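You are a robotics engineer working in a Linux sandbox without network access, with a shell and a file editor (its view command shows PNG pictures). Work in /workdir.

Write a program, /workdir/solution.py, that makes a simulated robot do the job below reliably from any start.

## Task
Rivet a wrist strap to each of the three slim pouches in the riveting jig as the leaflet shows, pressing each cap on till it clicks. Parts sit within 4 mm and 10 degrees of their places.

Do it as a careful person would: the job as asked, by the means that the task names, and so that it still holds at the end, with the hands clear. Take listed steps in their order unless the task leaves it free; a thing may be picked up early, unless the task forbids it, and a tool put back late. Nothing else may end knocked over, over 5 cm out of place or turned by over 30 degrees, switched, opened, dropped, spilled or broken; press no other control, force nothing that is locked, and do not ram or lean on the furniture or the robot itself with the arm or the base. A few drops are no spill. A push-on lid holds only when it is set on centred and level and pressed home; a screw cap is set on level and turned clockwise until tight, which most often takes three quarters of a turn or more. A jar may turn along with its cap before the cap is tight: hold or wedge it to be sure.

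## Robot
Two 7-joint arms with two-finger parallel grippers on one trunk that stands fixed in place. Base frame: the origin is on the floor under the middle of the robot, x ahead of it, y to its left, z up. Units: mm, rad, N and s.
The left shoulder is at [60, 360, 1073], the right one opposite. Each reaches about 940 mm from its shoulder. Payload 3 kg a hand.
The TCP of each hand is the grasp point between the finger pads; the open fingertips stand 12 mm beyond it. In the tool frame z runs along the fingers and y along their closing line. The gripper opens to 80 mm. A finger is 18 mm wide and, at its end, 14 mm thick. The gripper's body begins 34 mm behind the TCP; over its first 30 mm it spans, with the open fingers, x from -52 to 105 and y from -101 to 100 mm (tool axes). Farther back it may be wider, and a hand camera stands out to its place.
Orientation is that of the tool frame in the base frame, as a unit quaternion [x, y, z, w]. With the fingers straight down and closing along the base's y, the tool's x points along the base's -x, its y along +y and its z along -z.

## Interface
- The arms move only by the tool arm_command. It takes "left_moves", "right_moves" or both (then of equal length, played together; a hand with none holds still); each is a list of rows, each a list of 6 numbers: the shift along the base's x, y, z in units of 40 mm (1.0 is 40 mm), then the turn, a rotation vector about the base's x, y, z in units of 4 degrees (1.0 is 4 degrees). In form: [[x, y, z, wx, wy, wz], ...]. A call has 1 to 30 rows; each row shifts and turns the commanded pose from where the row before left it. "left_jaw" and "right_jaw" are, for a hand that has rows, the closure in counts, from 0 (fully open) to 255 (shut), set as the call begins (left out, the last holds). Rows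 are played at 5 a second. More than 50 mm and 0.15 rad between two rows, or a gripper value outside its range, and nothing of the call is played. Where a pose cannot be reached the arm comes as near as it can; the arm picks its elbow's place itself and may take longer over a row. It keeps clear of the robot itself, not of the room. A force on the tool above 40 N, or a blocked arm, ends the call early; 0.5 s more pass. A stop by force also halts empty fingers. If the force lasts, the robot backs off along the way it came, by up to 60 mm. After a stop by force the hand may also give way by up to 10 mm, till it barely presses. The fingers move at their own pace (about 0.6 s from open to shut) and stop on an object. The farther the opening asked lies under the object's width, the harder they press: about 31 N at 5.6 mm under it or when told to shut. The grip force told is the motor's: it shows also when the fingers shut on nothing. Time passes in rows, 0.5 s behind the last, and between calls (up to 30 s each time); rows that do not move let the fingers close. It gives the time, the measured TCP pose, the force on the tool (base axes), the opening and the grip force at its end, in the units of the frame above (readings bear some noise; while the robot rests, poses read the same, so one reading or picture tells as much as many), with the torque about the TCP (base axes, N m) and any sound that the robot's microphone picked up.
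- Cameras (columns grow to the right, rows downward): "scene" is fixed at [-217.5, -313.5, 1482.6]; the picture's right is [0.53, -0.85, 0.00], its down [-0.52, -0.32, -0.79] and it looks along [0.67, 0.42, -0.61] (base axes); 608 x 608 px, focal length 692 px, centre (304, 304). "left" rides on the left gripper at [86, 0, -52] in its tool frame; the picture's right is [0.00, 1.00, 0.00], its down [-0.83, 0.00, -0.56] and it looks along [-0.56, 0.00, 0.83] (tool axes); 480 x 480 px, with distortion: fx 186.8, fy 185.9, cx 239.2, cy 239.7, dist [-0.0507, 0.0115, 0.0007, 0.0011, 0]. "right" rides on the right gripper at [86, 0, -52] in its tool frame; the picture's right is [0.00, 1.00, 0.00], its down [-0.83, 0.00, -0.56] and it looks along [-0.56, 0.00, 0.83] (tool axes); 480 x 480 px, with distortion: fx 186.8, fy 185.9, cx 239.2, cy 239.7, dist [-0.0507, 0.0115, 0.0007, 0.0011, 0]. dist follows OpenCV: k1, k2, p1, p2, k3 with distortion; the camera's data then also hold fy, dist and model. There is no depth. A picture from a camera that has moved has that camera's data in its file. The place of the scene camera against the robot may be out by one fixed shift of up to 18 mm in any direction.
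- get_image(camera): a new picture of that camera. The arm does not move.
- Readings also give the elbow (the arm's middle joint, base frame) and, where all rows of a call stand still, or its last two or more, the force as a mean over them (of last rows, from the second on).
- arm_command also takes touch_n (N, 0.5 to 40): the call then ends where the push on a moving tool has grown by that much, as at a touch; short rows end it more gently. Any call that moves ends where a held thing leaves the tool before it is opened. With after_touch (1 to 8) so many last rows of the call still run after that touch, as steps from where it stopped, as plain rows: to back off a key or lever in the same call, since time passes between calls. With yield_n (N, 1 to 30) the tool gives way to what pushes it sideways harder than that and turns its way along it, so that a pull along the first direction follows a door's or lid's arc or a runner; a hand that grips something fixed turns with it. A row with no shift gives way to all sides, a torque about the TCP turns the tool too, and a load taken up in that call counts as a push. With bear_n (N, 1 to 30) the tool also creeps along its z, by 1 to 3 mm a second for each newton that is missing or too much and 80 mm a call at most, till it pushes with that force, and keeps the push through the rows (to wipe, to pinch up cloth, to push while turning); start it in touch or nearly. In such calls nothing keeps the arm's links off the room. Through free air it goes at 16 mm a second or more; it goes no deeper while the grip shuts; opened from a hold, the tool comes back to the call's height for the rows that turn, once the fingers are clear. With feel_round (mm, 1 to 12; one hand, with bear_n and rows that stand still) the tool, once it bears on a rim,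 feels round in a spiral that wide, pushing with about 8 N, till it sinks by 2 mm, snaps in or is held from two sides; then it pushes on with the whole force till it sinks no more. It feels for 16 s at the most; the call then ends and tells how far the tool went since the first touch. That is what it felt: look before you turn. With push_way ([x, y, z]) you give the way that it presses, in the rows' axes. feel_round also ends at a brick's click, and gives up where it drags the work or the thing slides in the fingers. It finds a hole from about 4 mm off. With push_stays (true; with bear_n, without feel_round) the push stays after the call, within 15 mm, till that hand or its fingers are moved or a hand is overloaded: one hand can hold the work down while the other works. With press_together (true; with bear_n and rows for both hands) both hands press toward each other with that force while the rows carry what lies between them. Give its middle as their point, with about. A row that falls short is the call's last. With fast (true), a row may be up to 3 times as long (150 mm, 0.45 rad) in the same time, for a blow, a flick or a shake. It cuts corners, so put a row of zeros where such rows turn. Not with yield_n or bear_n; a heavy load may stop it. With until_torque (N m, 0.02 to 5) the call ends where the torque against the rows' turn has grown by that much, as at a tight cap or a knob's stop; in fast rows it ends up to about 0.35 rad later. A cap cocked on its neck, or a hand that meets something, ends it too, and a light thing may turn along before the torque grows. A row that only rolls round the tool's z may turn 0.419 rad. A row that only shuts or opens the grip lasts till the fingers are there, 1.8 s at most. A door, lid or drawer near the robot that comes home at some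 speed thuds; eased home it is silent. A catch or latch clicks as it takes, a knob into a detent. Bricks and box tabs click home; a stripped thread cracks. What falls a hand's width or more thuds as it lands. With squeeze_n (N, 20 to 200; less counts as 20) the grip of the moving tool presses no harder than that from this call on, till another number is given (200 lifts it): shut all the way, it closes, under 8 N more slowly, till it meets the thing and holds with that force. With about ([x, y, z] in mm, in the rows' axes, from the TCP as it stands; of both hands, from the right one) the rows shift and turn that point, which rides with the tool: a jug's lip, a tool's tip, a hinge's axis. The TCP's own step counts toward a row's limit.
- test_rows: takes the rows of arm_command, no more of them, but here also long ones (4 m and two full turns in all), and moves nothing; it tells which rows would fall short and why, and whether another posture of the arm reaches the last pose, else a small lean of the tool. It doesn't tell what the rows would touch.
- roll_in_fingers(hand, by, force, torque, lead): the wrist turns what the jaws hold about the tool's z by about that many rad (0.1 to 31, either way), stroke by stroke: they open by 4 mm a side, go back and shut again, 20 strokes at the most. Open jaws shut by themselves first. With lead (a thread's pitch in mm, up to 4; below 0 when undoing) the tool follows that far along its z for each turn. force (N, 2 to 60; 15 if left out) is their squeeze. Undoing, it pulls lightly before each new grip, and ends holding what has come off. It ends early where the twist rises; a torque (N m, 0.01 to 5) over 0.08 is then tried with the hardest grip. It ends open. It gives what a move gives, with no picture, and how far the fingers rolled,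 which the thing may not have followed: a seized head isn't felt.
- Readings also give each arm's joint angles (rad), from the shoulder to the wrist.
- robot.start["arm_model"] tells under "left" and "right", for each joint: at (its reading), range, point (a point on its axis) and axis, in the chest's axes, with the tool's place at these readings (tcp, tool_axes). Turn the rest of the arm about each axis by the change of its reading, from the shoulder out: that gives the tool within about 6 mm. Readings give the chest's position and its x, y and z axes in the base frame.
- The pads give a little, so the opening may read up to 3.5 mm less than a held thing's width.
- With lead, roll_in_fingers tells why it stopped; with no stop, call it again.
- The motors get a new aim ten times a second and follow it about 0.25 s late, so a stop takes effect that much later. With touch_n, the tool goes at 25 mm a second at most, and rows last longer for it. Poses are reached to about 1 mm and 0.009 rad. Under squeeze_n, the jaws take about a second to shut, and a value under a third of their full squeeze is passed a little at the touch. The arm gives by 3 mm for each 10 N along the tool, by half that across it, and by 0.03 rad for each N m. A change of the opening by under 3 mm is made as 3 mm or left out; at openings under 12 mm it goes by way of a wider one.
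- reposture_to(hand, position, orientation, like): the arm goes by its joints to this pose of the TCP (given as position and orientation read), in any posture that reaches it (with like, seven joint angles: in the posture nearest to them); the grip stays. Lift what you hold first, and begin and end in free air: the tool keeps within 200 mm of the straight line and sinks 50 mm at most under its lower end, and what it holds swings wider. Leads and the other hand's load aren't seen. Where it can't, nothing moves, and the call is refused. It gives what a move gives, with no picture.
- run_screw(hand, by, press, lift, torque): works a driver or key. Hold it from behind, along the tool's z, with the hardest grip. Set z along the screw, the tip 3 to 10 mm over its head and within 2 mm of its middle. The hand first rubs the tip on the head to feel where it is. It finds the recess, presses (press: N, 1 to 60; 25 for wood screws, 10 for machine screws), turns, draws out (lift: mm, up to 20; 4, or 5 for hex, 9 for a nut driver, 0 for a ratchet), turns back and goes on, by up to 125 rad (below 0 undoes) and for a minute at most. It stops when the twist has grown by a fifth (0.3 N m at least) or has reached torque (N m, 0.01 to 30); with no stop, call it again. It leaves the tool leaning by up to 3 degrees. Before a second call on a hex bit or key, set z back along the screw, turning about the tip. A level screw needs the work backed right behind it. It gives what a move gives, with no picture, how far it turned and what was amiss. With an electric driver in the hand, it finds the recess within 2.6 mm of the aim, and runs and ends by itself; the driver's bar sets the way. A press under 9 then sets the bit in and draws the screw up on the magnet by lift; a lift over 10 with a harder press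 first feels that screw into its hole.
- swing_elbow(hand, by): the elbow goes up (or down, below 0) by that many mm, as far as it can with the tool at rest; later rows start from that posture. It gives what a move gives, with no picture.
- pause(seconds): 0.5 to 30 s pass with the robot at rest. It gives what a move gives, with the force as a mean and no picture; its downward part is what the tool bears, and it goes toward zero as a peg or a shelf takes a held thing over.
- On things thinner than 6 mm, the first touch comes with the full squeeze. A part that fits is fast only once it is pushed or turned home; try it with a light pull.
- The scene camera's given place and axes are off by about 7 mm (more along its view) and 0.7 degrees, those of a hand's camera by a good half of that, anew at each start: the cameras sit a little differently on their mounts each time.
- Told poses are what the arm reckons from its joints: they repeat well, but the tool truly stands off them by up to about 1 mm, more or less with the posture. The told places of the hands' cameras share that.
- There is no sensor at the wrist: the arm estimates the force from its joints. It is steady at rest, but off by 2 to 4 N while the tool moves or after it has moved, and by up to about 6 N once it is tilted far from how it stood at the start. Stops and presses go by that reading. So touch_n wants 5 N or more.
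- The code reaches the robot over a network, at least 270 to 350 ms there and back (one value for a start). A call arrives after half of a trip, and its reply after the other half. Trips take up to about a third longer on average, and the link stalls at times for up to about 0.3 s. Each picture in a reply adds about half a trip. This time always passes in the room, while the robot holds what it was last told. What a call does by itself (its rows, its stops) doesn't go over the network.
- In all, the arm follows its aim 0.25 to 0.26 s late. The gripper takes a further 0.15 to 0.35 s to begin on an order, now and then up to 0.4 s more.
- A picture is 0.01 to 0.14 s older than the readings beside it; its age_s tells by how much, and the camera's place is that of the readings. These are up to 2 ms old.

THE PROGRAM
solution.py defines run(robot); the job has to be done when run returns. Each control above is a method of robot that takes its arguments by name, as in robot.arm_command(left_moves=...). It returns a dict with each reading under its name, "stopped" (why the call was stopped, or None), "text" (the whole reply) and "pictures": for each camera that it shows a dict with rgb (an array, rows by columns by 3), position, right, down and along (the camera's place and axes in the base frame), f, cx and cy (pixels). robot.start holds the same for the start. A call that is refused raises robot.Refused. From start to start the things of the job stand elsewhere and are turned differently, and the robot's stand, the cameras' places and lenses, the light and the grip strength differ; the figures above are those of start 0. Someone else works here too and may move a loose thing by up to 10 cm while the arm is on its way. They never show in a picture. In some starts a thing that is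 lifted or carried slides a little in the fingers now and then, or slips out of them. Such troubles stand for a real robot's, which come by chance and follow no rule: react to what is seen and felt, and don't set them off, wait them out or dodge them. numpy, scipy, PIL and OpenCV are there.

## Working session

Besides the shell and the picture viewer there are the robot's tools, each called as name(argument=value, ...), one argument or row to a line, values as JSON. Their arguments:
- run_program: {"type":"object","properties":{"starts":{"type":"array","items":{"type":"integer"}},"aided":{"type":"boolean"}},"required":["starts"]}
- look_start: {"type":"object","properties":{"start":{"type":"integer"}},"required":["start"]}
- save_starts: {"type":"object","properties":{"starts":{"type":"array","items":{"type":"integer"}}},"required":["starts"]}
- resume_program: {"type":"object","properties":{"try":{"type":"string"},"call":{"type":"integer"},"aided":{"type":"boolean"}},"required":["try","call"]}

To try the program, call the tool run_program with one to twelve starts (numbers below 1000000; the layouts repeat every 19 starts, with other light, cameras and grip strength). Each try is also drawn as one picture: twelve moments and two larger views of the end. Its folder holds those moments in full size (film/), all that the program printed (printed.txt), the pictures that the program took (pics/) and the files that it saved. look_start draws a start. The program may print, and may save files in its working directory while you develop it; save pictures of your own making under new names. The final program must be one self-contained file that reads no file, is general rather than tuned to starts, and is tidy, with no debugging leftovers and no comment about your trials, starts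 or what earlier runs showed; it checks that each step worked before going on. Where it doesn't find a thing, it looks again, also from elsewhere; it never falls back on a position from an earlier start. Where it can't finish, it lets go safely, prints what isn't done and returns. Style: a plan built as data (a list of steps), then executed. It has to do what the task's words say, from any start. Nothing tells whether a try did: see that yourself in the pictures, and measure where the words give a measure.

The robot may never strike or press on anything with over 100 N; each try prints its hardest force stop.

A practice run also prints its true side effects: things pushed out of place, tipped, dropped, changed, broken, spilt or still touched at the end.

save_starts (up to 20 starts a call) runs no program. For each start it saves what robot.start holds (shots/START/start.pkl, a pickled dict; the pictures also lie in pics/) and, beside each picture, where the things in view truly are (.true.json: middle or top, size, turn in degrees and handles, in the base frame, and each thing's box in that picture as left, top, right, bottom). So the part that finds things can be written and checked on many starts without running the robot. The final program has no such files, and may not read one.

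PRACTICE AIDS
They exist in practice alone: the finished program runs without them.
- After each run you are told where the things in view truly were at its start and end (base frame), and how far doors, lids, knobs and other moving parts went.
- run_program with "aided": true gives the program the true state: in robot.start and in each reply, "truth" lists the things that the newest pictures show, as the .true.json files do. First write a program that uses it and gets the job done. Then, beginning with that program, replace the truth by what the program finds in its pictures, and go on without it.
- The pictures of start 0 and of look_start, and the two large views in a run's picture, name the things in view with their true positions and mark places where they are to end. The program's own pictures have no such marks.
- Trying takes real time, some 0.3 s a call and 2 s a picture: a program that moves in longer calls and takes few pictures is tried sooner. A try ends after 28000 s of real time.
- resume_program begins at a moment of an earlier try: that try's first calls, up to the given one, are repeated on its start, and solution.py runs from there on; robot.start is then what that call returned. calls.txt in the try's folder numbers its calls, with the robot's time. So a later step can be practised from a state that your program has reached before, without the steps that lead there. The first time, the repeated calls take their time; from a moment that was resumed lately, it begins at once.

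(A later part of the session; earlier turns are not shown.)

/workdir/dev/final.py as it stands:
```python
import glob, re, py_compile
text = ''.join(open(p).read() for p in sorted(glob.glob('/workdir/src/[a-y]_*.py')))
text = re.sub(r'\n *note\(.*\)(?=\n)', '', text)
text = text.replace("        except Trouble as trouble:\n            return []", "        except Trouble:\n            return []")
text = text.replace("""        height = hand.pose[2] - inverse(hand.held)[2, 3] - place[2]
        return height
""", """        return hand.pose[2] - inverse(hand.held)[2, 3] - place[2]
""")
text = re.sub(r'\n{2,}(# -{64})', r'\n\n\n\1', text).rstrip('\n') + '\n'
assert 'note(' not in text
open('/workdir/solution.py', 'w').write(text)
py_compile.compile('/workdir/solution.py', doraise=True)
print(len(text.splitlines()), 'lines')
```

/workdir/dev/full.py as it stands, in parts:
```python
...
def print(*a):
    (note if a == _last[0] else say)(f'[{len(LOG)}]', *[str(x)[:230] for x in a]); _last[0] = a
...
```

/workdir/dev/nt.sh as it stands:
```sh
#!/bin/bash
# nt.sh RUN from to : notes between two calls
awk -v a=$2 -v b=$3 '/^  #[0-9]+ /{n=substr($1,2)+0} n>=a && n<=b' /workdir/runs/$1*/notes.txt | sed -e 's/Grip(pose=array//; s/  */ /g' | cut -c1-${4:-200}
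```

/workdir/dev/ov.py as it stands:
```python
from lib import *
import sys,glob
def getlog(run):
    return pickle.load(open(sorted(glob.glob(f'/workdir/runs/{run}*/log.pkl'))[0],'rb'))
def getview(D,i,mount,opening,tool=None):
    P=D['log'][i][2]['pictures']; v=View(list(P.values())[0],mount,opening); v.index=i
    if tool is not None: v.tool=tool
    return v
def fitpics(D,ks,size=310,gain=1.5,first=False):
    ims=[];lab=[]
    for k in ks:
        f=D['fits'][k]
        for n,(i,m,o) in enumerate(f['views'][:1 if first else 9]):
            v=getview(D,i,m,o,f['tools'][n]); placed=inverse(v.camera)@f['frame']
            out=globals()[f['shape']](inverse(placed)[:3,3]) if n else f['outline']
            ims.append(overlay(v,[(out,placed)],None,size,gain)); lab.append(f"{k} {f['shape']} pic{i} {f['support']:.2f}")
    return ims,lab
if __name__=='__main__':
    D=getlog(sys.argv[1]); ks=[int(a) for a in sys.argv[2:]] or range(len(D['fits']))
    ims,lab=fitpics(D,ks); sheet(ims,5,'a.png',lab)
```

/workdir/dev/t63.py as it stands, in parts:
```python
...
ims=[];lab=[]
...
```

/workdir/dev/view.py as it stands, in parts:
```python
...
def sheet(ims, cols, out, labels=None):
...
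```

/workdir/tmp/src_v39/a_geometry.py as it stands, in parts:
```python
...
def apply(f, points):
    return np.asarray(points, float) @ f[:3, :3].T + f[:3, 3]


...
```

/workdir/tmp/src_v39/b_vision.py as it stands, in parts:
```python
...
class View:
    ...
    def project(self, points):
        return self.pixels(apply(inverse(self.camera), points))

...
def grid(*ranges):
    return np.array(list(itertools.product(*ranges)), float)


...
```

```bash
cd /workdir && python dev/final.py && for s in 148 149 150 151 152 153 154 155 156 157 158 159; do echo -n "$s: "; grep -h "^pressed" runs/043_start$s/notes.txt | awk '{printf "clicks %s; ", $2}'; echo; done; grep -n "^examined cap\|^grip cap\|^slide\|^\[\|^glance" runs/043_start149/notes.txt | sed -e 's/Grip(pose=array//; s/  */ /g' | cut -c1-170 | head -70
```

```text
2120 lines
148: clicks 1; clicks 1; clicks 1; 
149: clicks 1; clicks 1; 
150: clicks 1; clicks 1; clicks 1; 
151: clicks 1; clicks 1; clicks 1; 
152: clicks 1; clicks 1; clicks 1; 
153: clicks 1; clicks 1; clicks 1; 
154: clicks 1; clicks 1; clicks 1; 
155: clicks 1; clicks 1; clicks 1; 
156: clicks 1; clicks 1; clicks 1; 
157: clicks 1; clicks 1; clicks 1; 
158: clicks 1; clicks 1; clicks 1; 
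159: clicks 1; clicks 1; clicks 1; 
297:grip cap [462.66 4.34 759.02] left ([462.66, 4.34, 771.82, 0. , 0. ]), opening=26, width=11.7, grade=0)
328:grip cap [468.8 -45.28 759.02] left ([468.8 , -45.28, 771.82, 0. , 0. ]), opening=26, width=11.7, grade=0)
358:grip cap [474.95 -94.9 759.02] right ([474.95, -94.9 , 771.82, 0. , 0. ]), opening=26, width=11.7, grade=0)
367:[266] set a cap on the right post: the cap slipped out of the fingers
378:examined cap [462.77 -64.03 749.02] -> [460.91 -64.41 756.15] 0 178 0.8074930065804115
379:grip cap [460.91 -64.41 756.34] left ([ 459.34, -69.87, 764.12, -105. , 45. ]), opening=24, width=11.7, grade=1)
405:examined cap [ 327.65 -198.35 741.37] -> [ 324.32 -197.76 743.78] 72 8 0.5381423506433815
425:examined cap [ 328.08 -196.35 740.02] -> [ 324.7 -197.78 743.03] 0 4 0.6044415228122317
426:grip cap [ 324.7 -197.78 743.03] left ([ 324.7 , -197.78, 755.83, -0. , 0. ]), opening=26, width=11.7, grade=0)
483:[368] set a cap on the right post: the cap does not sit in the fingers as it should
499:examined cap [318. 65.38 740.02] -> [322.8 65.26 741.37] -3 102 0.7162108085256728
500:slide cap [322.8 65.26 741.37] None
526:examined cap [435.36 106.9 767.02] -> [438.01 106.96 755.37] 0 4 0.0
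535:examined cap [468.72 -44.52 749.02] -> [471.76 -44.27 744.6 ] 0 2 0.0
544:examined cap [451.4 301.94 772.02] -> [454.54 298.25 760.92] 0 4 0.0
553:examined cap [462.6 4.97 749.02] -> [464.92 4.98 744.22] 0 1 0.0
563:examined cap [474.84 -94.01 749.02] -> [476.78 -93.28 744.99] 0 3 0.0
573:examined cap [453.34 117.44 772.02] -> [454.66 110.61 761.13] 0 2 0.0
574:[449] set a cap on the right post: no cap can be got at
604:examined cap [436.86 106.91 767.02] -> [432.47 107.88 756.58] 0 2 0.0
613:examined cap [451.4 301.94 772.02] -> [456.46 305.83 762.01] 0 2 0.0
622:examined cap [462.6 4.97 749.02] -> [465.59 5.15 743.91] 0 1 0.0
631:examined cap [468.72 -44.52 749.02] -> [472.05 -44.48 743.63] 0 2 0.0
640:examined cap [453.34 117.44 772.02] -> [453.57 111.47 762.82] 0 3 0.0
650:examined cap [474.84 -94.01 749.02] -> [477.47 -94.04 744.57] 0 1 0.0
651:[519] set a cap on the right post: no cap can be got at
679:examined cap [451.4 301.94 772.02] -> [454.39 298.01 761.37] 0 3 0.0
688:examined cap [435.36 106.9 767.02] -> [432.46 107.44 756.28] 0 2 0.0
697:examined cap [453.34 117.44 772.02] -> [453.57 111.46 762.94] 0 4 0.0
706:examined cap [462.6 4.97 749.02] -> [465.17 5.92 745.24] 0 4 0.0
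715:examined cap [468.72 -44.52 749.02] -> [471.93 -44.2 744.32] 0 3 0.0
725:examined cap [474.84 -94.01 749.02] -> [478.86 -95.28 742.19] 0 2 0.0
726:[587] set a cap on the right post: no cap can be got at
730:[588] set a cap on the right post: no cap can be got at
732:[588] Not done: set a cap on the right post; press the right cap till it clicks
```

```bash
cd /workdir/dev && cat > ends.py <<'E'
import sys,glob,json
from PIL import Image, ImageDraw
run=sys.argv[1]; dirs=sorted(glob.glob(f'/workdir/runs/{run}_start*'))
print(sorted(glob.glob(dirs[0]+'/film/*'))[-4:])
E
python ends.py 043
```

```text
['/workdir/runs/043_start148/film/08_364s.png', '/workdir/runs/043_start148/film/09_455s.png', '/workdir/runs/043_start148/film/10_630s.png', '/workdir/runs/043_start148/film/11_686s.png']
```

```bash
cd /workdir && dev/nt.sh 043_start149 290 380 190 | grep -v "toppled_cap_shape\|underside_shape\|dome_shape" | head -90
```

```text
 #290 t=529.0 l [316.1, -195.0, 779.3] F [-2.5, 0.5, 0.2] w 26.2 
 #291 t=530.2 l [316.5, -194.9, 826.9] F [0.0, -2.2, 0.8] w 26.2 
 #292 t=533.9 l [445.4, 181.9, 913.7] F [-1.4, -0.7, 2.7] w 26.2 
 #293 t=537.1 l [330.1, 559.5, 999.3] F [1.3, -1.1, -1.2] w 26.2 
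 #294 t=540.5 r [398.6, -198.4, 793.7] F [3.2, 1.0, -0.6] w 30.3 {'right_jaw': 159} 
 #296 t=544.9 r [330.1, -559.1, 998.6] F [0.6, 0.4, -2.3] w 30.3 
 #297 t=548.3 r [330.4, -559.1, 998.5] F [-1.2, -0.8, -1.9] w 30.3 {'hand': 'right', 'like': [-0.64, -0.6, 0.0, 2.8, 0.0, 0.9, -0.64], 'position': [330.1, -559.1, 998.6], 'orientation': [0.0
 #298 t=550.4 r [445.2, -373.2, 895.8] F [1.7, 0.3, 0.1] w 30.3 {'right_jaw': 159} 
 #299 t=552.4 r [338.2, -186.8, 793.8] F [0.2, -1.2, -0.3] w 30.3 {'right_jaw': 159} 
 #301 t=556.1 r [339.9, -209.9, 794.7] F [-0.4, 0.9, -1.6] w 30.3 {'right_jaw': 159} 
examined cap [ 327.65 -198.35 741.37] -> [ 324.32 -197.76 743.78] 72 8 0.5381423506433815
 #303 t=558.8 r [304.0, -139.2, 857.7] F [1.4, -1.7, -2.2] w 79.9 {'right_jaw': 0} 
 #305 t=561.4 r [445.2, -349.5, 928.3] F [-0.1, 0.9, -1.1] w 79.9 
 #306 t=564.1 r [331.2, -560.6, 1000.0] F [-0.4, 2.1, -1.4] w 79.9 
 #307 t=565.3 l [330.7, 560.2, 998.9] F [0.5, 0.4, 0.6] w 26.2 
 #308 t=571.5 l [330.6, 559.3, 999.1] F [0.6, -0.1, -0.4] w 26.2 {'hand': 'left', 'like': [-0.64, -0.6, 0.0, 2.8, 0.0, 0.9, -0.64], 'position': [330.7, 560.2, 998.9], 'orientation': [0.003, 
 #309 t=574.5 l [445.8, 151.0, 927.5] F [0.2, 2.5, 0.5] w 79.6 {'left_jaw': 0} 
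 #310 t=578.0 l [304.1, -258.0, 857.8] F [-0.7, 0.3, 0.7] w 79.6 {'left_jaw': 0} 
 #312 t=582.0 l [444.6, 150.2, 928.6] F [-0.5, 1.8, -1.3] w 79.6 
 #313 t=585.6 l [330.2, 560.1, 999.9] F [-0.3, -0.4, -0.6] w 79.6 
 #314 t=588.0 r [403.4, -258.5, 857.2] F [0.7, -1.9, -1.7] w 79.9 {'right_jaw': 0} 
 #316 t=590.6 r [404.1, -139.9, 858.2] F [1.1, -0.2, -0.9] w 79.9 {'right_jaw': 0} 
 #318 t=593.9 r [399.4, -196.4, 792.7] F [0.7, 0.1, -1.0] w 30.3 {'right_jaw': 159} 
 #320 t=596.3 r [339.7, -184.0, 792.4] F [2.7, -1.2, -1.6] w 30.3 {'right_jaw': 159} 
 #322 t=600.0 r [339.6, -208.2, 793.3] F [1.2, 1.5, -2.6] w 30.3 {'right_jaw': 159} 
examined cap [ 328.08 -196.35 740.02] -> [ 324.7 -197.78 743.03] 0 4 0.6044415228122317
grip cap [ 324.7 -197.78 743.03] left ([ 324.7 , -197.78, 755.83, -0. , 0. ]), opening=26, width=11.7, grade=0)
 #324 t=602.9 r [445.8, -384.0, 896.6] F [-0.3, -0.1, -0.6] w 30.3 
 #325 t=604.9 r [329.9, -560.3, 999.1] F [0.7, 2.7, -1.1] w 30.3 
 #326 t=607.7 l [444.7, 181.8, 896.5] F [-0.5, 0.3, 0.9] w 25.8 {'left_jaw': 172} 
 #327 t=611.2 l [325.6, -197.3, 790.7] F [0.1, -0.6, 0.1] w 25.8 {'left_jaw': 172} 
 fit123 cap_shape pics [328] at [ 325.99 -198.31 743.03] yaw 0.2 lean 0.0 moved [ 1.29 -0.53 -0. ] support 0.80
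 #329 t=615.0 l [324.9, -198.6, 755.8] F [-1.1, 1.4, -0.5] w 25.8 {'touch_n': 8} 
 #330 t=617.0 l [324.9, -198.6, 755.8] F [-1.2, 1.2, -0.4] w 11.9 {'left_jaw': 238} 
 #331 t=618.2 l [325.0, -198.5, 792.7] F [1.8, -0.8, 0.1] w 11.9 
 #332 t=622.4 l [423.5, 118.7, 799.9] F [-2.1, -0.8, 1.1] w 11.9 
 fit124 <lambda> pics [333] at [419.77 119.15 756.82] yaw 0.1 lean 0.0 moved [-0.51 -0.7 -0. ] support 1.00
 fit125 <lambda> pics [333] at [427.83 119.41 787.21] yaw 0.3 lean 0.3 moved [3.41 0.86 0. ] support 0.50
 #334 t=624.0 l [418.2, 119.1, 790.1] F [0.8, -0.3, 1.6] w 11.9 
 #335 t=625.4 l [418.3, 119.1, 786.3] F [-0.5, -0.3, 2.2] w 11.9 
 #336 t=626.8 l [419.0, 118.6, 786.1] F [-0.7, 0.5, 0.9] w 11.9 {'touch_n': 5} stopped in row 3 (left hand): the force on the tool changed by as much as was asked; the commanded pose now lie
height cap 7.0 off [ 0.88 -0.12] left
 #337 t=627.7 l [418.1, 119.0, 788.5] F [0.5, -1.0, -1.1] w 11.9 
 #338 t=628.7 l [418.2, 119.0, 789.7] F [-0.3, -1.3, -1.0] w 11.9 
 #339 t=630.7 l [418.2, 119.0, 786.3] F [-1.4, 0.6, 1.4] w 11.9 {'touch_n': 5} stopped in row 6 (left hand): the force on the tool changed by as much as was asked; the commanded pose now lie
height cap 7.2 off [0.08 0.28] left
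 #340 t=631.7 l [418.2, 119.0, 789.0] F [-1.2, -1.2, 1.0] w 11.9 
 #341 t=632.7 l [417.2, 118.4, 789.0] F [-0.5, -0.7, -0.9] w 11.9 
 #342 t=634.4 l [418.0, 116.9, 786.4] F [0.4, -0.7, 2.5] w 11.9 {'touch_n': 5} stopped in row 5 (left hand): the force on the tool changed by as much as was asked; the commanded pose now lie
height cap 7.3 off [-0.12 -1.82] left
 #343 t=635.5 l [418.1, 118.4, 789.0] F [-2.8, 0.2, -1.0] w 11.9 
 #344 t=636.5 l [418.8, 118.7, 790.0] F [-3.0, -0.3, -1.3] w 11.9 
 #345 t=638.5 l [418.3, 118.5, 786.4] F [-2.2, 2.7, 2.2] w 11.9 {'touch_n': 5} stopped in row 6 (left hand): the force on the tool changed by as much as was asked; the commanded pose now lie
height cap 7.3 off [ 0.18 -0.22] left
 #346 t=639.4 l [418.6, 119.3, 789.6] F [-1.8, 1.0, 0.9] w 11.9 
 #347 t=640.4 l [416.6, 118.7, 789.0] F [-1.8, 0.7, 0.5] w 11.9 
 #348 t=642.2 l [416.8, 118.7, 786.1] F [-0.9, 1.3, 3.6] w 11.9 {'touch_n': 5} stopped in row 5 (left hand): the force on the tool changed by as much as was asked; the commanded pose now lie
height cap 7.0 off [-1.32 -0.02] left
 #349 t=643.2 l [416.9, 118.7, 789.0] F [-2.3, 1.5, 1.1] w 11.9 
 #350 t=644.4 l [419.4, 118.1, 790.1] F [-1.9, 2.7, -0.2] w 11.9 
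 #351 t=646.1 l [418.8, 117.2, 786.4] F [-2.6, 2.5, 2.3] w 11.9 {'touch_n': 5} stopped in row 5 (left hand): the force on the tool changed by as much as was asked; the commanded pose now lie
height cap 7.3 off [ 0.69 -1.53] left
 #352 t=647.1 l [419.5, 117.9, 789.6] F [-0.4, 3.1, -0.4] w 11.9 
 #353 t=648.3 l [417.6, 120.2, 788.7] F [-0.1, 1.0, 0.0] w 11.9 
 #354 t=650.1 l [417.1, 119.9, 786.4] F [-0.9, 1.6, 1.8] w 11.9 {'touch_n': 5} stopped in row 5 (left hand): the force on the tool changed by as much as was asked; the commanded pose now lie
height cap 7.3 off [-1.02 1.16] left
 #355 t=651.1 l [417.4, 120.3, 788.5] F [-2.5, 1.3, 0.4] w 11.9 
 #356 t=652.3 l [417.4, 116.9, 790.4] F [-3.2, 2.2, 1.2] w 11.9 
 #357 t=654.3 l [417.8, 117.1, 786.6] F [-0.4, 1.5, 1.1] w 11.9 {'touch_n': 5} stopped in row 6 (left hand): the force on the tool changed by as much as was asked; the commanded pose now lie
height cap 7.5 off [-0.32 -1.62] left
 #358 t=655.3 l [417.3, 117.7, 788.9] F [1.4, 0.8, -1.5] w 11.9 
 #359 t=656.4 l [419.6, 119.0, 790.2] F [0.6, -0.3, -1.4] w 11.9 
 #360 t=658.2 l [420.3, 118.7, 786.4] F [-0.7, 2.0, 0.5] w 11.9 {'touch_n': 5} stopped in row 5 (left hand): the force on the tool changed by as much as was asked; the commanded pose now lie
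height cap 7.3 off [ 2.18 -0.02] left
 #361 t=659.2 l [419.9, 119.6, 789.1] F [0.5, -1.1, -2.1] w 11.9 
 #362 t=660.4 l [416.8, 119.1, 789.7] F [-0.5, -0.9, -0.7] w 11.9 
 #363 t=662.2 l [416.6, 118.8, 786.4] F [-0.9, -0.7, 0.8] w 11.9 {'touch_n': 5} stopped in row 5 (left hand): the force on the tool changed by as much as was asked; the commanded pose now li
height cap 7.3 off [-1.52 0.08] left
 #364 t=663.2 l [416.3, 118.6, 788.8] F [-1.2, 1.5, -0.7] w 11.9 
 #365 t=664.4 l [416.4, 118.5, 797.3] F [-1.0, 2.2, -1.7] w 11.9 
 #366 t=665.4 l [422.2, 119.7, 801.4] F [-1.8, 2.3, -0.9] w 11.9 
 fit126 <lambda> pics [367] at [420.57 119.57 756.82] yaw 0.1 lean 0.0 moved [ 0.29 -0.28 0. ] support 0.83
 fit127 <lambda> pics [367] at [425.69 120.96 785.53] yaw 0.2 lean 0.3 moved [1.25 0.89 0. ] support 0.42
[368] set a cap on the right post: the cap does not sit in the fingers as it should
== set a cap on the right post (call 368)
 #368 t=668.5 l [315.7, 65.1, 796.2] F [-0.4, 1.8, 1.0] w 11.9 
 #369 t=669.5 l [316.1, 64.8, 780.8] F [-1.0, 1.0, -1.2] w 11.9 
 #370 t=674.1 l [315.9, 64.8, 755.2] F [-0.5, 0.3, 1.1] w 11.9 {'touch_n': 6} stopped in row 19 (left hand): the force on the tool changed by as much as was asked; the commanded pose now lie
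 #371 t=675.9 l [315.9, 64.8, 755.2] F [-0.6, 0.2, 1.1] w 27.9 {'left_jaw': 166} 
 #372 t=677.5 l [316.5, 64.9, 780.0] F [-0.8, 1.8, -1.8] w 27.9 
```

```bash
cd /workdir/dev && cat > ends.py <<'E'
import sys,glob
import numpy as np
from PIL import Image
from view import *
run=sys.argv[1]; ims=[];lab=[]
for d in sorted(glob.glob(f'/workdir/runs/{run}_start*')):
    p=sorted(glob.glob(d+'/pics/*_left.png')+glob.glob(d+'/pics/*_right.png'),key=lambda p:int(p.split('/')[-1].split('_')[0]))[-1]
    ims.append(np.array(Image.open(p).convert('RGB'))[100:400]); lab.append(d.split('start')[-1])
sheet(ims,4,'a.png',lab)
E
python ends.py 043
```

```text
(no output)
```

View /workdir/tmp/a.png

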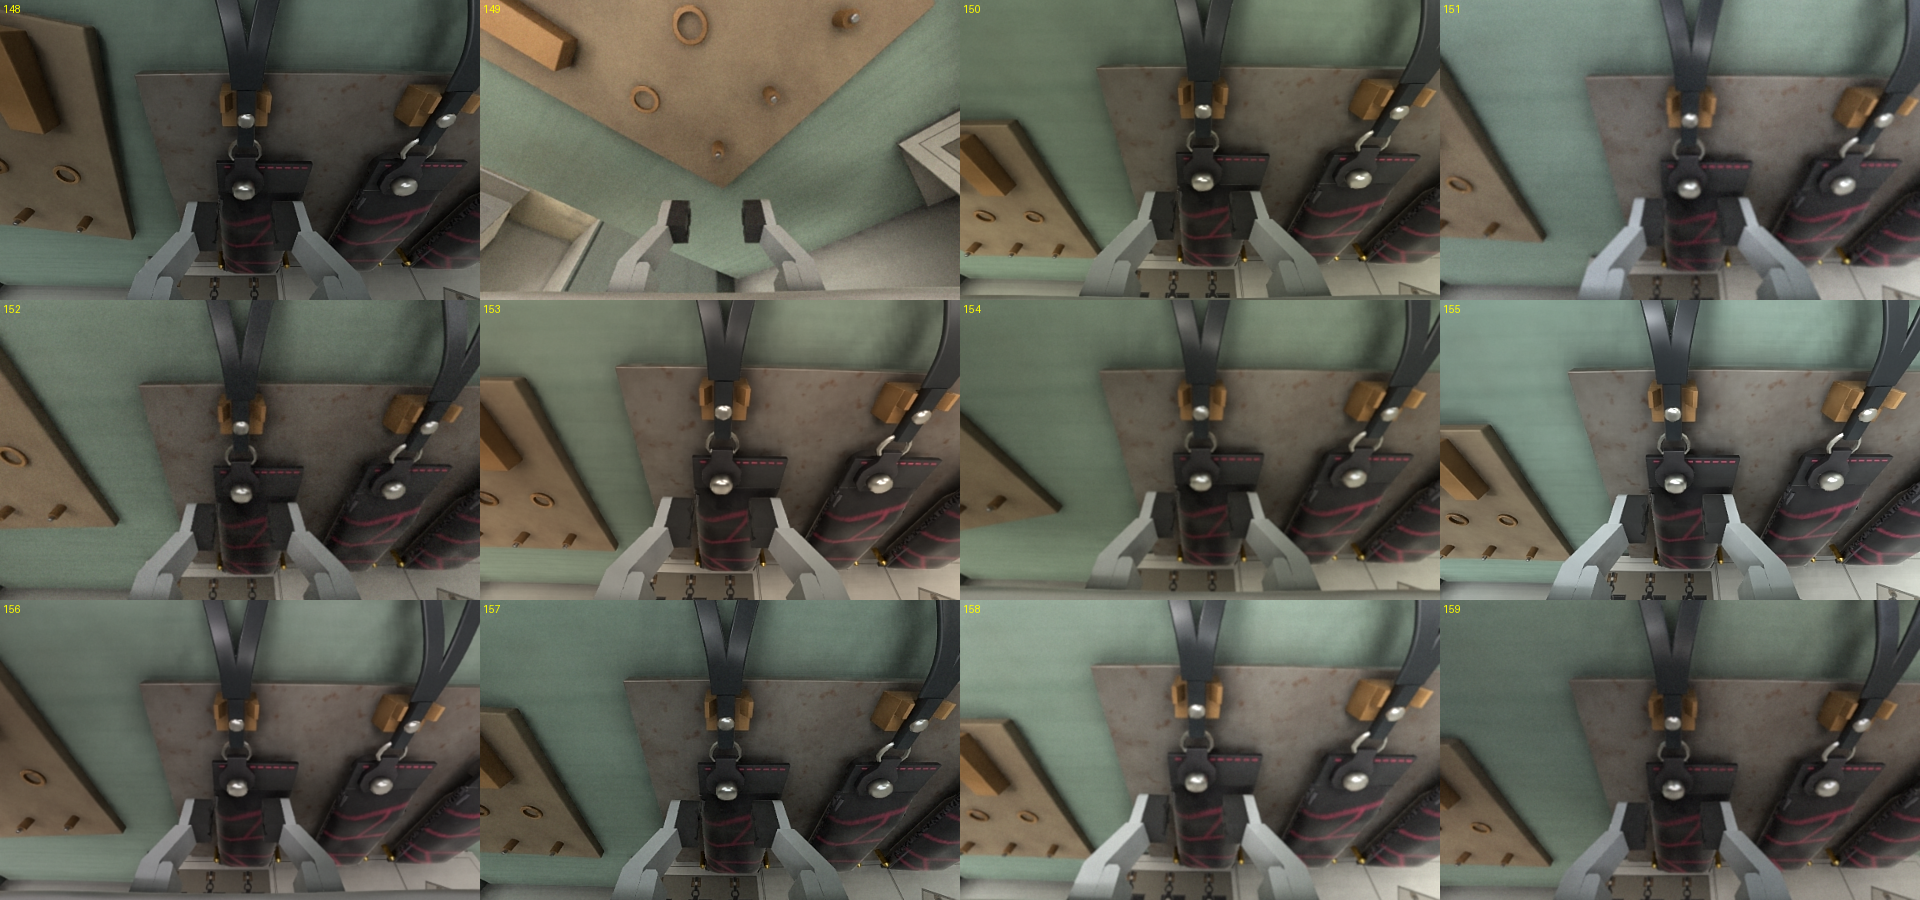

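```bash
cd /workdir/dev && dev=1; ./nt.sh 043_start149 294 302 150 | grep "fit"; ./nt.sh 043_start149 317 323 150 | grep "fit"; ./nt.sh 043_start149 279 291 130 | grep -v fit; cat > t121.py <<'E'
from ov import *
D=getlog('043_start149')
ims=[];lab=[]
seen=set()
for f in D['fits']:
    for n,(i,m,o) in enumerate(f['views']):
        if i in seen or not (294<i<303 or 318<i<334 or 366<i<380): continue
        seen.add(i); v=getview(D,i,m,o,f['tools'][n])
        p=f['frame'][:3,3]+(0,0,3)
        if i in (333,367): p=apply(v.tool,(0,0,9))
        u=v.project(p[None])[0]; r=26 if i not in (333,367) else 40
        import view as V
        ims.append(V.grid(v.rgb,(int(u[0]-r),int(u[1]-r),int(u[0]+r),int(u[1]+r)),300/(2*r),1.3,0,[])); lab.append(str(i))
sheet(ims,6,'a.png',lab)
E
python t121.py
```

```text
 fit113 dome_shape pics [295, 300, 302] at [ 324.32 -197.76 743.78] yaw 72.2 lean 8.5 moved [-0.32 0.58 0.41] support 0.54
 fit114 underside_shape pics [295, 300, 302] at [ 322.44 -196.85 747.26] yaw 72.8 lean 165.1 moved [-0.21 0.5 0.59] support 0.39
 fit115 toppled_cap_shape pics [295, 300, 302] at [ 324.37 -196.41 745.37] yaw 102.6 lean 90.3 moved [ 0.7 0.1 -1.15] support 0.47
 fit116 toppled_cap_shape pics [295, 300, 302] at [ 331.65 -199.27 745.19] yaw -37.2 lean 101.6 moved [ 1.81 1.2 -1.34] support 0.52
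 fit117 toppled_cap_shape pics [295, 300, 302] at [ 323.17 -197.26 745.5 ] yaw 140.6 lean 97.8 moved [-0.63 -1.02 -1.02] support 0.52
 fit118 dome_shape pics [319, 321, 323] at [ 324.7 -197.78 743.03] yaw 0.2 lean 3.9 moved [ 0.63 -0.43 -0.99] support 0.60
 fit119 underside_shape pics [319, 321, 323] at [ 322.18 -196.81 746.2 ] yaw 0.2 lean 177.0 moved [-0.9 -0.46 0.87] support 0.42
 fit120 toppled_cap_shape pics [319, 321, 323] at [ 331.78 -197.09 742.68] yaw -18.6 lean 101.4 moved [ 1.14 0.59 -1.63] support 0.45
 fit121 toppled_cap_shape pics [319, 321, 323] at [ 323.08 -197.22 745.49] yaw 141.9 lean 98.9 moved [ 0.05 -0.78 -0.32] support 0.52
 fit122 toppled_cap_shape pics [319, 321, 323] at [ 324.14 -195.54 745.77] yaw 117.7 lean 100.9 moved [ 0.24 0.16 -0.04] support 0.45
 #280 t=502.0 r [329.5, -559.3, 998.8] F [0.4, 2.1, -2.6] w 30.3 
 #281 t=506.0 l [460.2, -70.3, 794.5] F [0.8, 0.0, -1.0] w 24.1 {'left_jaw': 178} 
 #283 t=508.8 l [460.1, -70.3, 764.1] F [-0.8, 0.0, -0.6] w 24.1 {'touch_n': 8} 
 #284 t=510.8 l [460.1, -70.1, 764.1] F [-0.8, 0.6, -1.5] w 11.2 {'left_jaw': 238} 
 #285 t=512.0 l [460.0, -69.8, 795.6] F [1.3, -3.3, -4.7] w 11.2 
 #286 t=518.6 l [316.2, -194.6, 825.0] F [-2.7, 0.0, 2.1] w 11.2 
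 #287 t=520.8 l [316.6, -196.5, 780.7] F [-2.6, 1.7, 3.7] w 11.2 
 #288 t=525.6 l [316.2, -195.2, 755.0] F [-2.5, -1.1, 2.8] w 11.2 {'touch_n': 6} stopped in row 20 (left hand): the force on the t
 #289 t=527.4 l [316.2, -195.2, 755.0] F [-1.5, -0.1, 2.0] w 26.2 {'left_jaw': 172} 
 #290 t=529.0 l [316.1, -195.0, 779.3] F [-2.5, 0.5, 0.2] w 26.2 
 #291 t=530.2 l [316.5, -194.9, 826.9] F [0.0, -2.2, 0.8] w 26.2 
```

View /workdir/tmp/a.png

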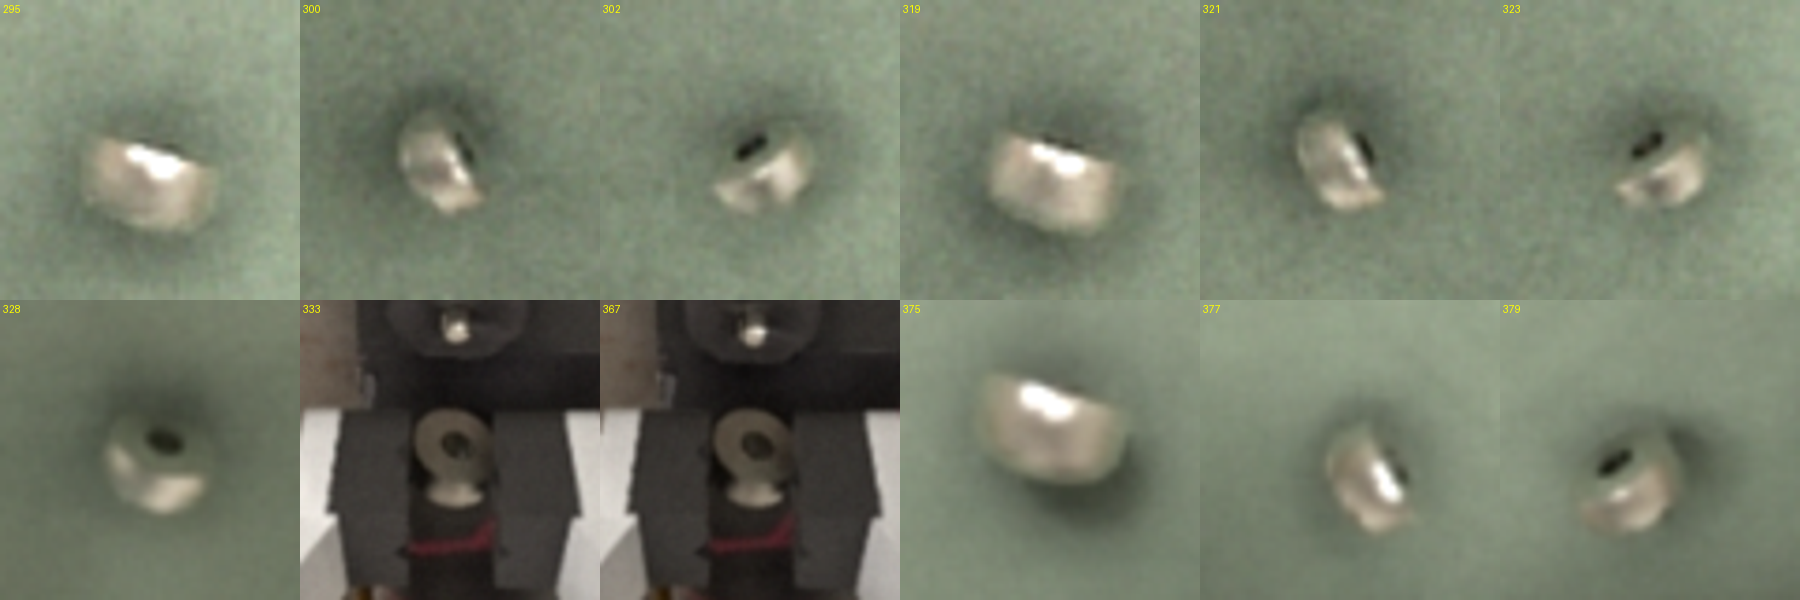

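```bash
cd /workdir && sed -n 41,121p src/c_shapes.py; cat dev/mkcaps2.py dev/caps.py | head -90; ls -la dev/*.pkl tmp/*.pkl 2>/dev/null | head -20; grep -l "settle_cap" dev/t*.py | tr '\n' ' '
```

```text
    return np.vstack(parts)


def anvil_shape(eye):
    return np.vstack([circle((0, 0, -0.5), 10.1, BRIGHTER, 16), circle((0, 0, 0), 6.35, DARKER, 32)])


def stem_shape(eye, low=POST_HEAD + 1):
    toward = unit(np.array([eye[0], eye[1], 0.0]))
    side = 2.0 * np.array([-toward[1], toward[0], 0.0])
    top, bottom = np.array([0, 0, POST_LENGTH - 1.0]), np.array([0, 0, low])
    tip = circle((0, 0, POST_LENGTH - 0.5), 1.75, ANY, 16)
    if math.hypot(eye[0], eye[1]) < 0.3 * abs(eye[2]):
        return tip
    tip = tip[tip[:, :3] @ toward * eye[2] < 0]
    return np.vstack([line(side + bottom, side + top, ANY, 1.0), line(top - side, bottom - side, ANY, 1.0), tip])


def crosses(points, eye, radius, low, high):
    """Whether the lines from points to the eye pass through a cylinder about the z axis."""
    path = points[:, None] + span(0.5, 20, 0.5)[:, None] * unit(eye - points)[:, None]
    return ((np.hypot(path[..., 0], path[..., 1]) < radius) & (path[..., 2] > low) & (path[..., 2] < high)).any(1)


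def turned(profile):
    """Points on a turned part with this profile of radii and heights."""
    angle = np.radians(span(0, 352.5, 7.5))
    return np.vstack([np.c_[radius * np.cos(angle), radius * np.sin(angle), np.full(len(angle), z)] for radius, z in profile])


def silhouette(profile, eye):
    """The outline of a convex turned part."""
    body, ahead = turned(profile), unit(-eye)
    right = unit(np.cross(ahead, (0.001, 0.002, 1)))
    rays = body - eye
    flat = np.c_[rays @ right, rays @ np.cross(right, ahead)] / (rays @ ahead)[:, None]
    rim = body[cv2.convexHull(flat.astype(np.float32), returnPoints=False).ravel()]
    steps = np.roll(rim, -1, 0) - rim
    return np.c_[rim + steps / 2, unit(steps), np.full(len(rim), ANY)]


def head_shape(eye):
    """A post's head: its upper edge from above, else its silhouette and the flat under it."""
    rise = unit(eye)[2]
    head = circle((0, 0, POST_HEAD), 6.0, ANY, 36) if rise > 0.45 else silhouette(HEAD_PROFILE, eye)
    if rise < -0.3:
        head = np.vstack([head, circle((0, 0, 0), HEAD_PROFILE[0][0], ANY, 24)])
    return head[~crosses(head[:, :3], eye, 2.7, POST_HEAD, POST_LENGTH + 0.5)]


def post_shape(eye):
    stem = stem_shape(eye)
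    return np.vstack([head_shape(eye), stem[~crosses(stem[:, :3], eye, 6.3, 0, POST_HEAD)]])


def lying_post_shape(eye):
    """The stem and the wall of the head, which shine; the head's faces mirror the table."""
    toward = unit(np.array([eye[0], eye[1], 0.0]))
    side = 2.0 * np.array([-toward[1], toward[0], 0.0])
    path = [sign * side + (0, 0, z) for sign, z in ((1, POST_HEAD + 1), (1, POST_LENGTH), (-1, POST_LENGTH), (-1, POST_HEAD + 1))]
    stem = np.vstack([line(a, b, BRIGHTER, 1.0) for a, b in zip(path, path[1:])])
    wall = np.vstack([circle((0, 0, 0.5), 5.3, BRIGHTER, 36), circle((0, 0, POST_HEAD), 6.0, BRIGHTER, 36) * (1, 1, 1, -1, -1, -1, 1)])
    return np.vstack([wall[wall[:, :3] @ toward > 1.5], stem[~crosses(stem[:, :3], eye, 6.3, 0, POST_HEAD)]])


def board_shape(eye):
    x, y, z = BOARD
    edges = polyline([(-x, -y), (x, -y), (x, y), (-x, y), (-x, -y)], z, ANY, 5)
    return skirted(edges, eye, z)


def underside_shape(eye):
    """The cap's flat underside with the hole in it."""
    return np.vstack([circle((0, 0, 0), radius, kind, 24) * (1, -1, 1, 1, -1, 1, 1) for radius, kind in ((6.4, ANY), (2.2, DARKER))])


def toppled_cap_shape(eye):
    outline = silhouette(CAP_PROFILE, eye)
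    return np.vstack([outline, underside_shape(eye)]) if unit(eye)[2] < -0.3 else outline


from ov import *
import re
out=[]
for d in sorted(glob.glob('/workdir/runs/028*')+glob.glob('/workdir/runs/029_start108')+glob.glob('/workdir/runs/03*')):
    D=pickle.load(open(d+'/log.pkl','rb')); L=D['log']; last=None; n=0
    for l in open(d+'/notes.txt'):
        m=re.match(r'  fit(\d+) dome_shape',l)
        if m: last=int(m[1])
        m=re.match(r'examined cap \[(.*?)\] -> \[(.*?)\] (\S+) (\S+) (\S+)',l)
        if m and last is not None:
            f=D['fits'][last]; last=None
            guess=np.array(m[1].split(),float); pos=np.array(m[2].split(),float); sup=float(m[5])
            caps=[t for i,_,_ in f['views'] for t in L[i][2].get('truth') or [] if 'cap' in t['name'] and 'size' in t]
            t=min(caps,key=lambda t:apart(t['centre'],pos),default=None)
            true=t if t and apart(t['centre'],pos)<12 else None
            if any(apart(o['guess'],guess)<3 and o['run']==d[-12:] for o in out): continue
            R=[r for r in D['rooms'] if r['call']<=f['views'][0][0]][-1]
            out.append(dict(run=d[-12:],guess=guess,pos=pos,lean=int(m[4]),sup=sup,true=true,room=R,pics=[(list(L[i][2]['pictures'].values())[0],mt,o,tl) for (i,mt,o),tl in zip(f['views'],f['tools'])]))
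pickle.dump(out,open('/workdir/tmp/caps2.pkl','wb'))
print(len(out),sum(o['true'] is not None for o in out))
sel=[o for o in out if o['sup']>0.5 and not o['true']]+[o for o in out if o['true']][:14]
ims=[];lab=[]
for o in sel:
    for p,m,op,t in o['pics'][:2]:
        v=View(p,m,op); v.tool=t; u=v.project(o['pos']+(0,0,3)); r=22
        import view as V
        ims.append(V.grid(v.rgb,(int(u[0]-r),int(u[1]-r),int(u[0]+r),int(u[1]+r)),3,1.3,0,[])); lab.append(f"{out.index(o) if 0 else [k for k,q in enumerate(out) if q is o][0]} {'T' if o['true'] else 'F'} {o['sup']:.2f} {o['lean']}")
sheet(ims,10,'a.png',lab)
# development only: topples a cap on purpose, then lets the program stand it up; also drops a post over its anvil
_level_tilt = level_tilt
FORCE = []
def level_tilt(part, held): return FORCE.pop() if FORCE else _level_tilt(part, held)
def truth_of(job, word, where):
    ts = job.left.robot.things(word)
    t = min(ts, key=lambda t: apart(t['centre'], where), default=None)
    return t and (t['centre'], t['tilt'])
def topple(job):
    room, hand = job.room, job.right
    caps = [p for p in room.parts if p.kind == 'cap']
    for cap, yaw in itertools.product(caps, (0, 30, -30, 60, -60, 90, -90, 120, 150, 180)):
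        grip = Grip(wound(hand, pose_at(apply(cap.frame, (0, 0, 2.4)), (-3, 0, 10.2), yaw, 45)), 24, CAP_WIDTH, 1)
        if room.allows(hand, grip.pose, 24, (), cap): break
    else: raise Abort('no way to topple')
    for other in caps:
        if other is not cap: other.state = 'fitted'
    job.pick(cap, hand, grip); FORCE.append(-45.0); job.set_down(hand, job.hands)
    say('on side', truth_of(job, 'cap', cap.position), cap.position.round(), round(lean_of(cap.frame)))
    if int(job.left.robot.start['pictures']['scene']['rgb'].sum()) % 4 and 60 < lean_of(cap.frame) < 120:
        grip = Grip(wound(hand, pose_at(apply(cap.frame, (0, 0, 2.4)), (3, 0, 9.8), heading(cap.frame[:3, 2]), -28)), 24, CAP_WIDTH, 1)
        if room.allows(hand, grip.pose, 24, (), cap, low=0):
            job.pick(cap, hand, grip); FORCE.append(48.0); job.set_down(hand, job.hands)
            say('on dome', truth_of(job, 'cap', cap.position), cap.position.round(), round(lean_of(cap.frame)))
def righting(job):
    hand = job.fetch('cap', 0)
    say('FETCHED', len(LOG), truth_of(job, 'cap', hand.pose), hand.pose.round())
    job.set_down(hand, job.hands)
def drop_post(job):
    hand = job.fetch('post', 1)
    seat = np.r_[job.room.anvil(1)[:2, 3], job.room.table + CUP_FLOOR]
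    job.travel(hand, job.over(hand, seat + (0, 0, 23)))
    hand.set_jaws(12); hand.set_jaws(0)
    say('post let go', truth_of(job, 'post', seat), seat.round())
PLAN[5:] = [Step('drop', 'drop a post', drop_post, (), 'small parts'), fit_step('post', 1, 'set a post into the {} anvil', 'drop'),
            Step('topple', 'topple a cap', topple, (), 'small parts'), Step('right', 'right the cap', righting, (), 'topple')]
TRIES = 2
LIMIT = 260
-rw-r--r-- 1 agent agent      2832 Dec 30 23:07 dev/cal4.pkl
-rw-r--r-- 1 agent agent  99726986 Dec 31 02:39 tmp/caps.pkl
-rw-r--r-- 1 agent agent  87903139 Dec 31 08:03 tmp/caps2.pkl
-rw-r--r-- 1 agent agent 388964808 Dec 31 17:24 tmp/caps32.pkl
-rw-r--r-- 1 agent agent    941732 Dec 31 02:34 tmp/moves.pkl
-rw-r--r-- 1 agent agent     41623 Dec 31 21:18 tmp/postrows.pkl
-rw-r--r-- 1 agent agent      7276 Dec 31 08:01 tmp/posts.pkl
-rw-r--r-- 1 agent agent 566932765 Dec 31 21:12 tmp/postset.pkl
-rw-r--r-- 1 agent agent     33048 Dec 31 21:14 tmp/r112.pkl
dev/t66.py dev/t69.py dev/t77.py dev/t92.py dev/t93.py 
```

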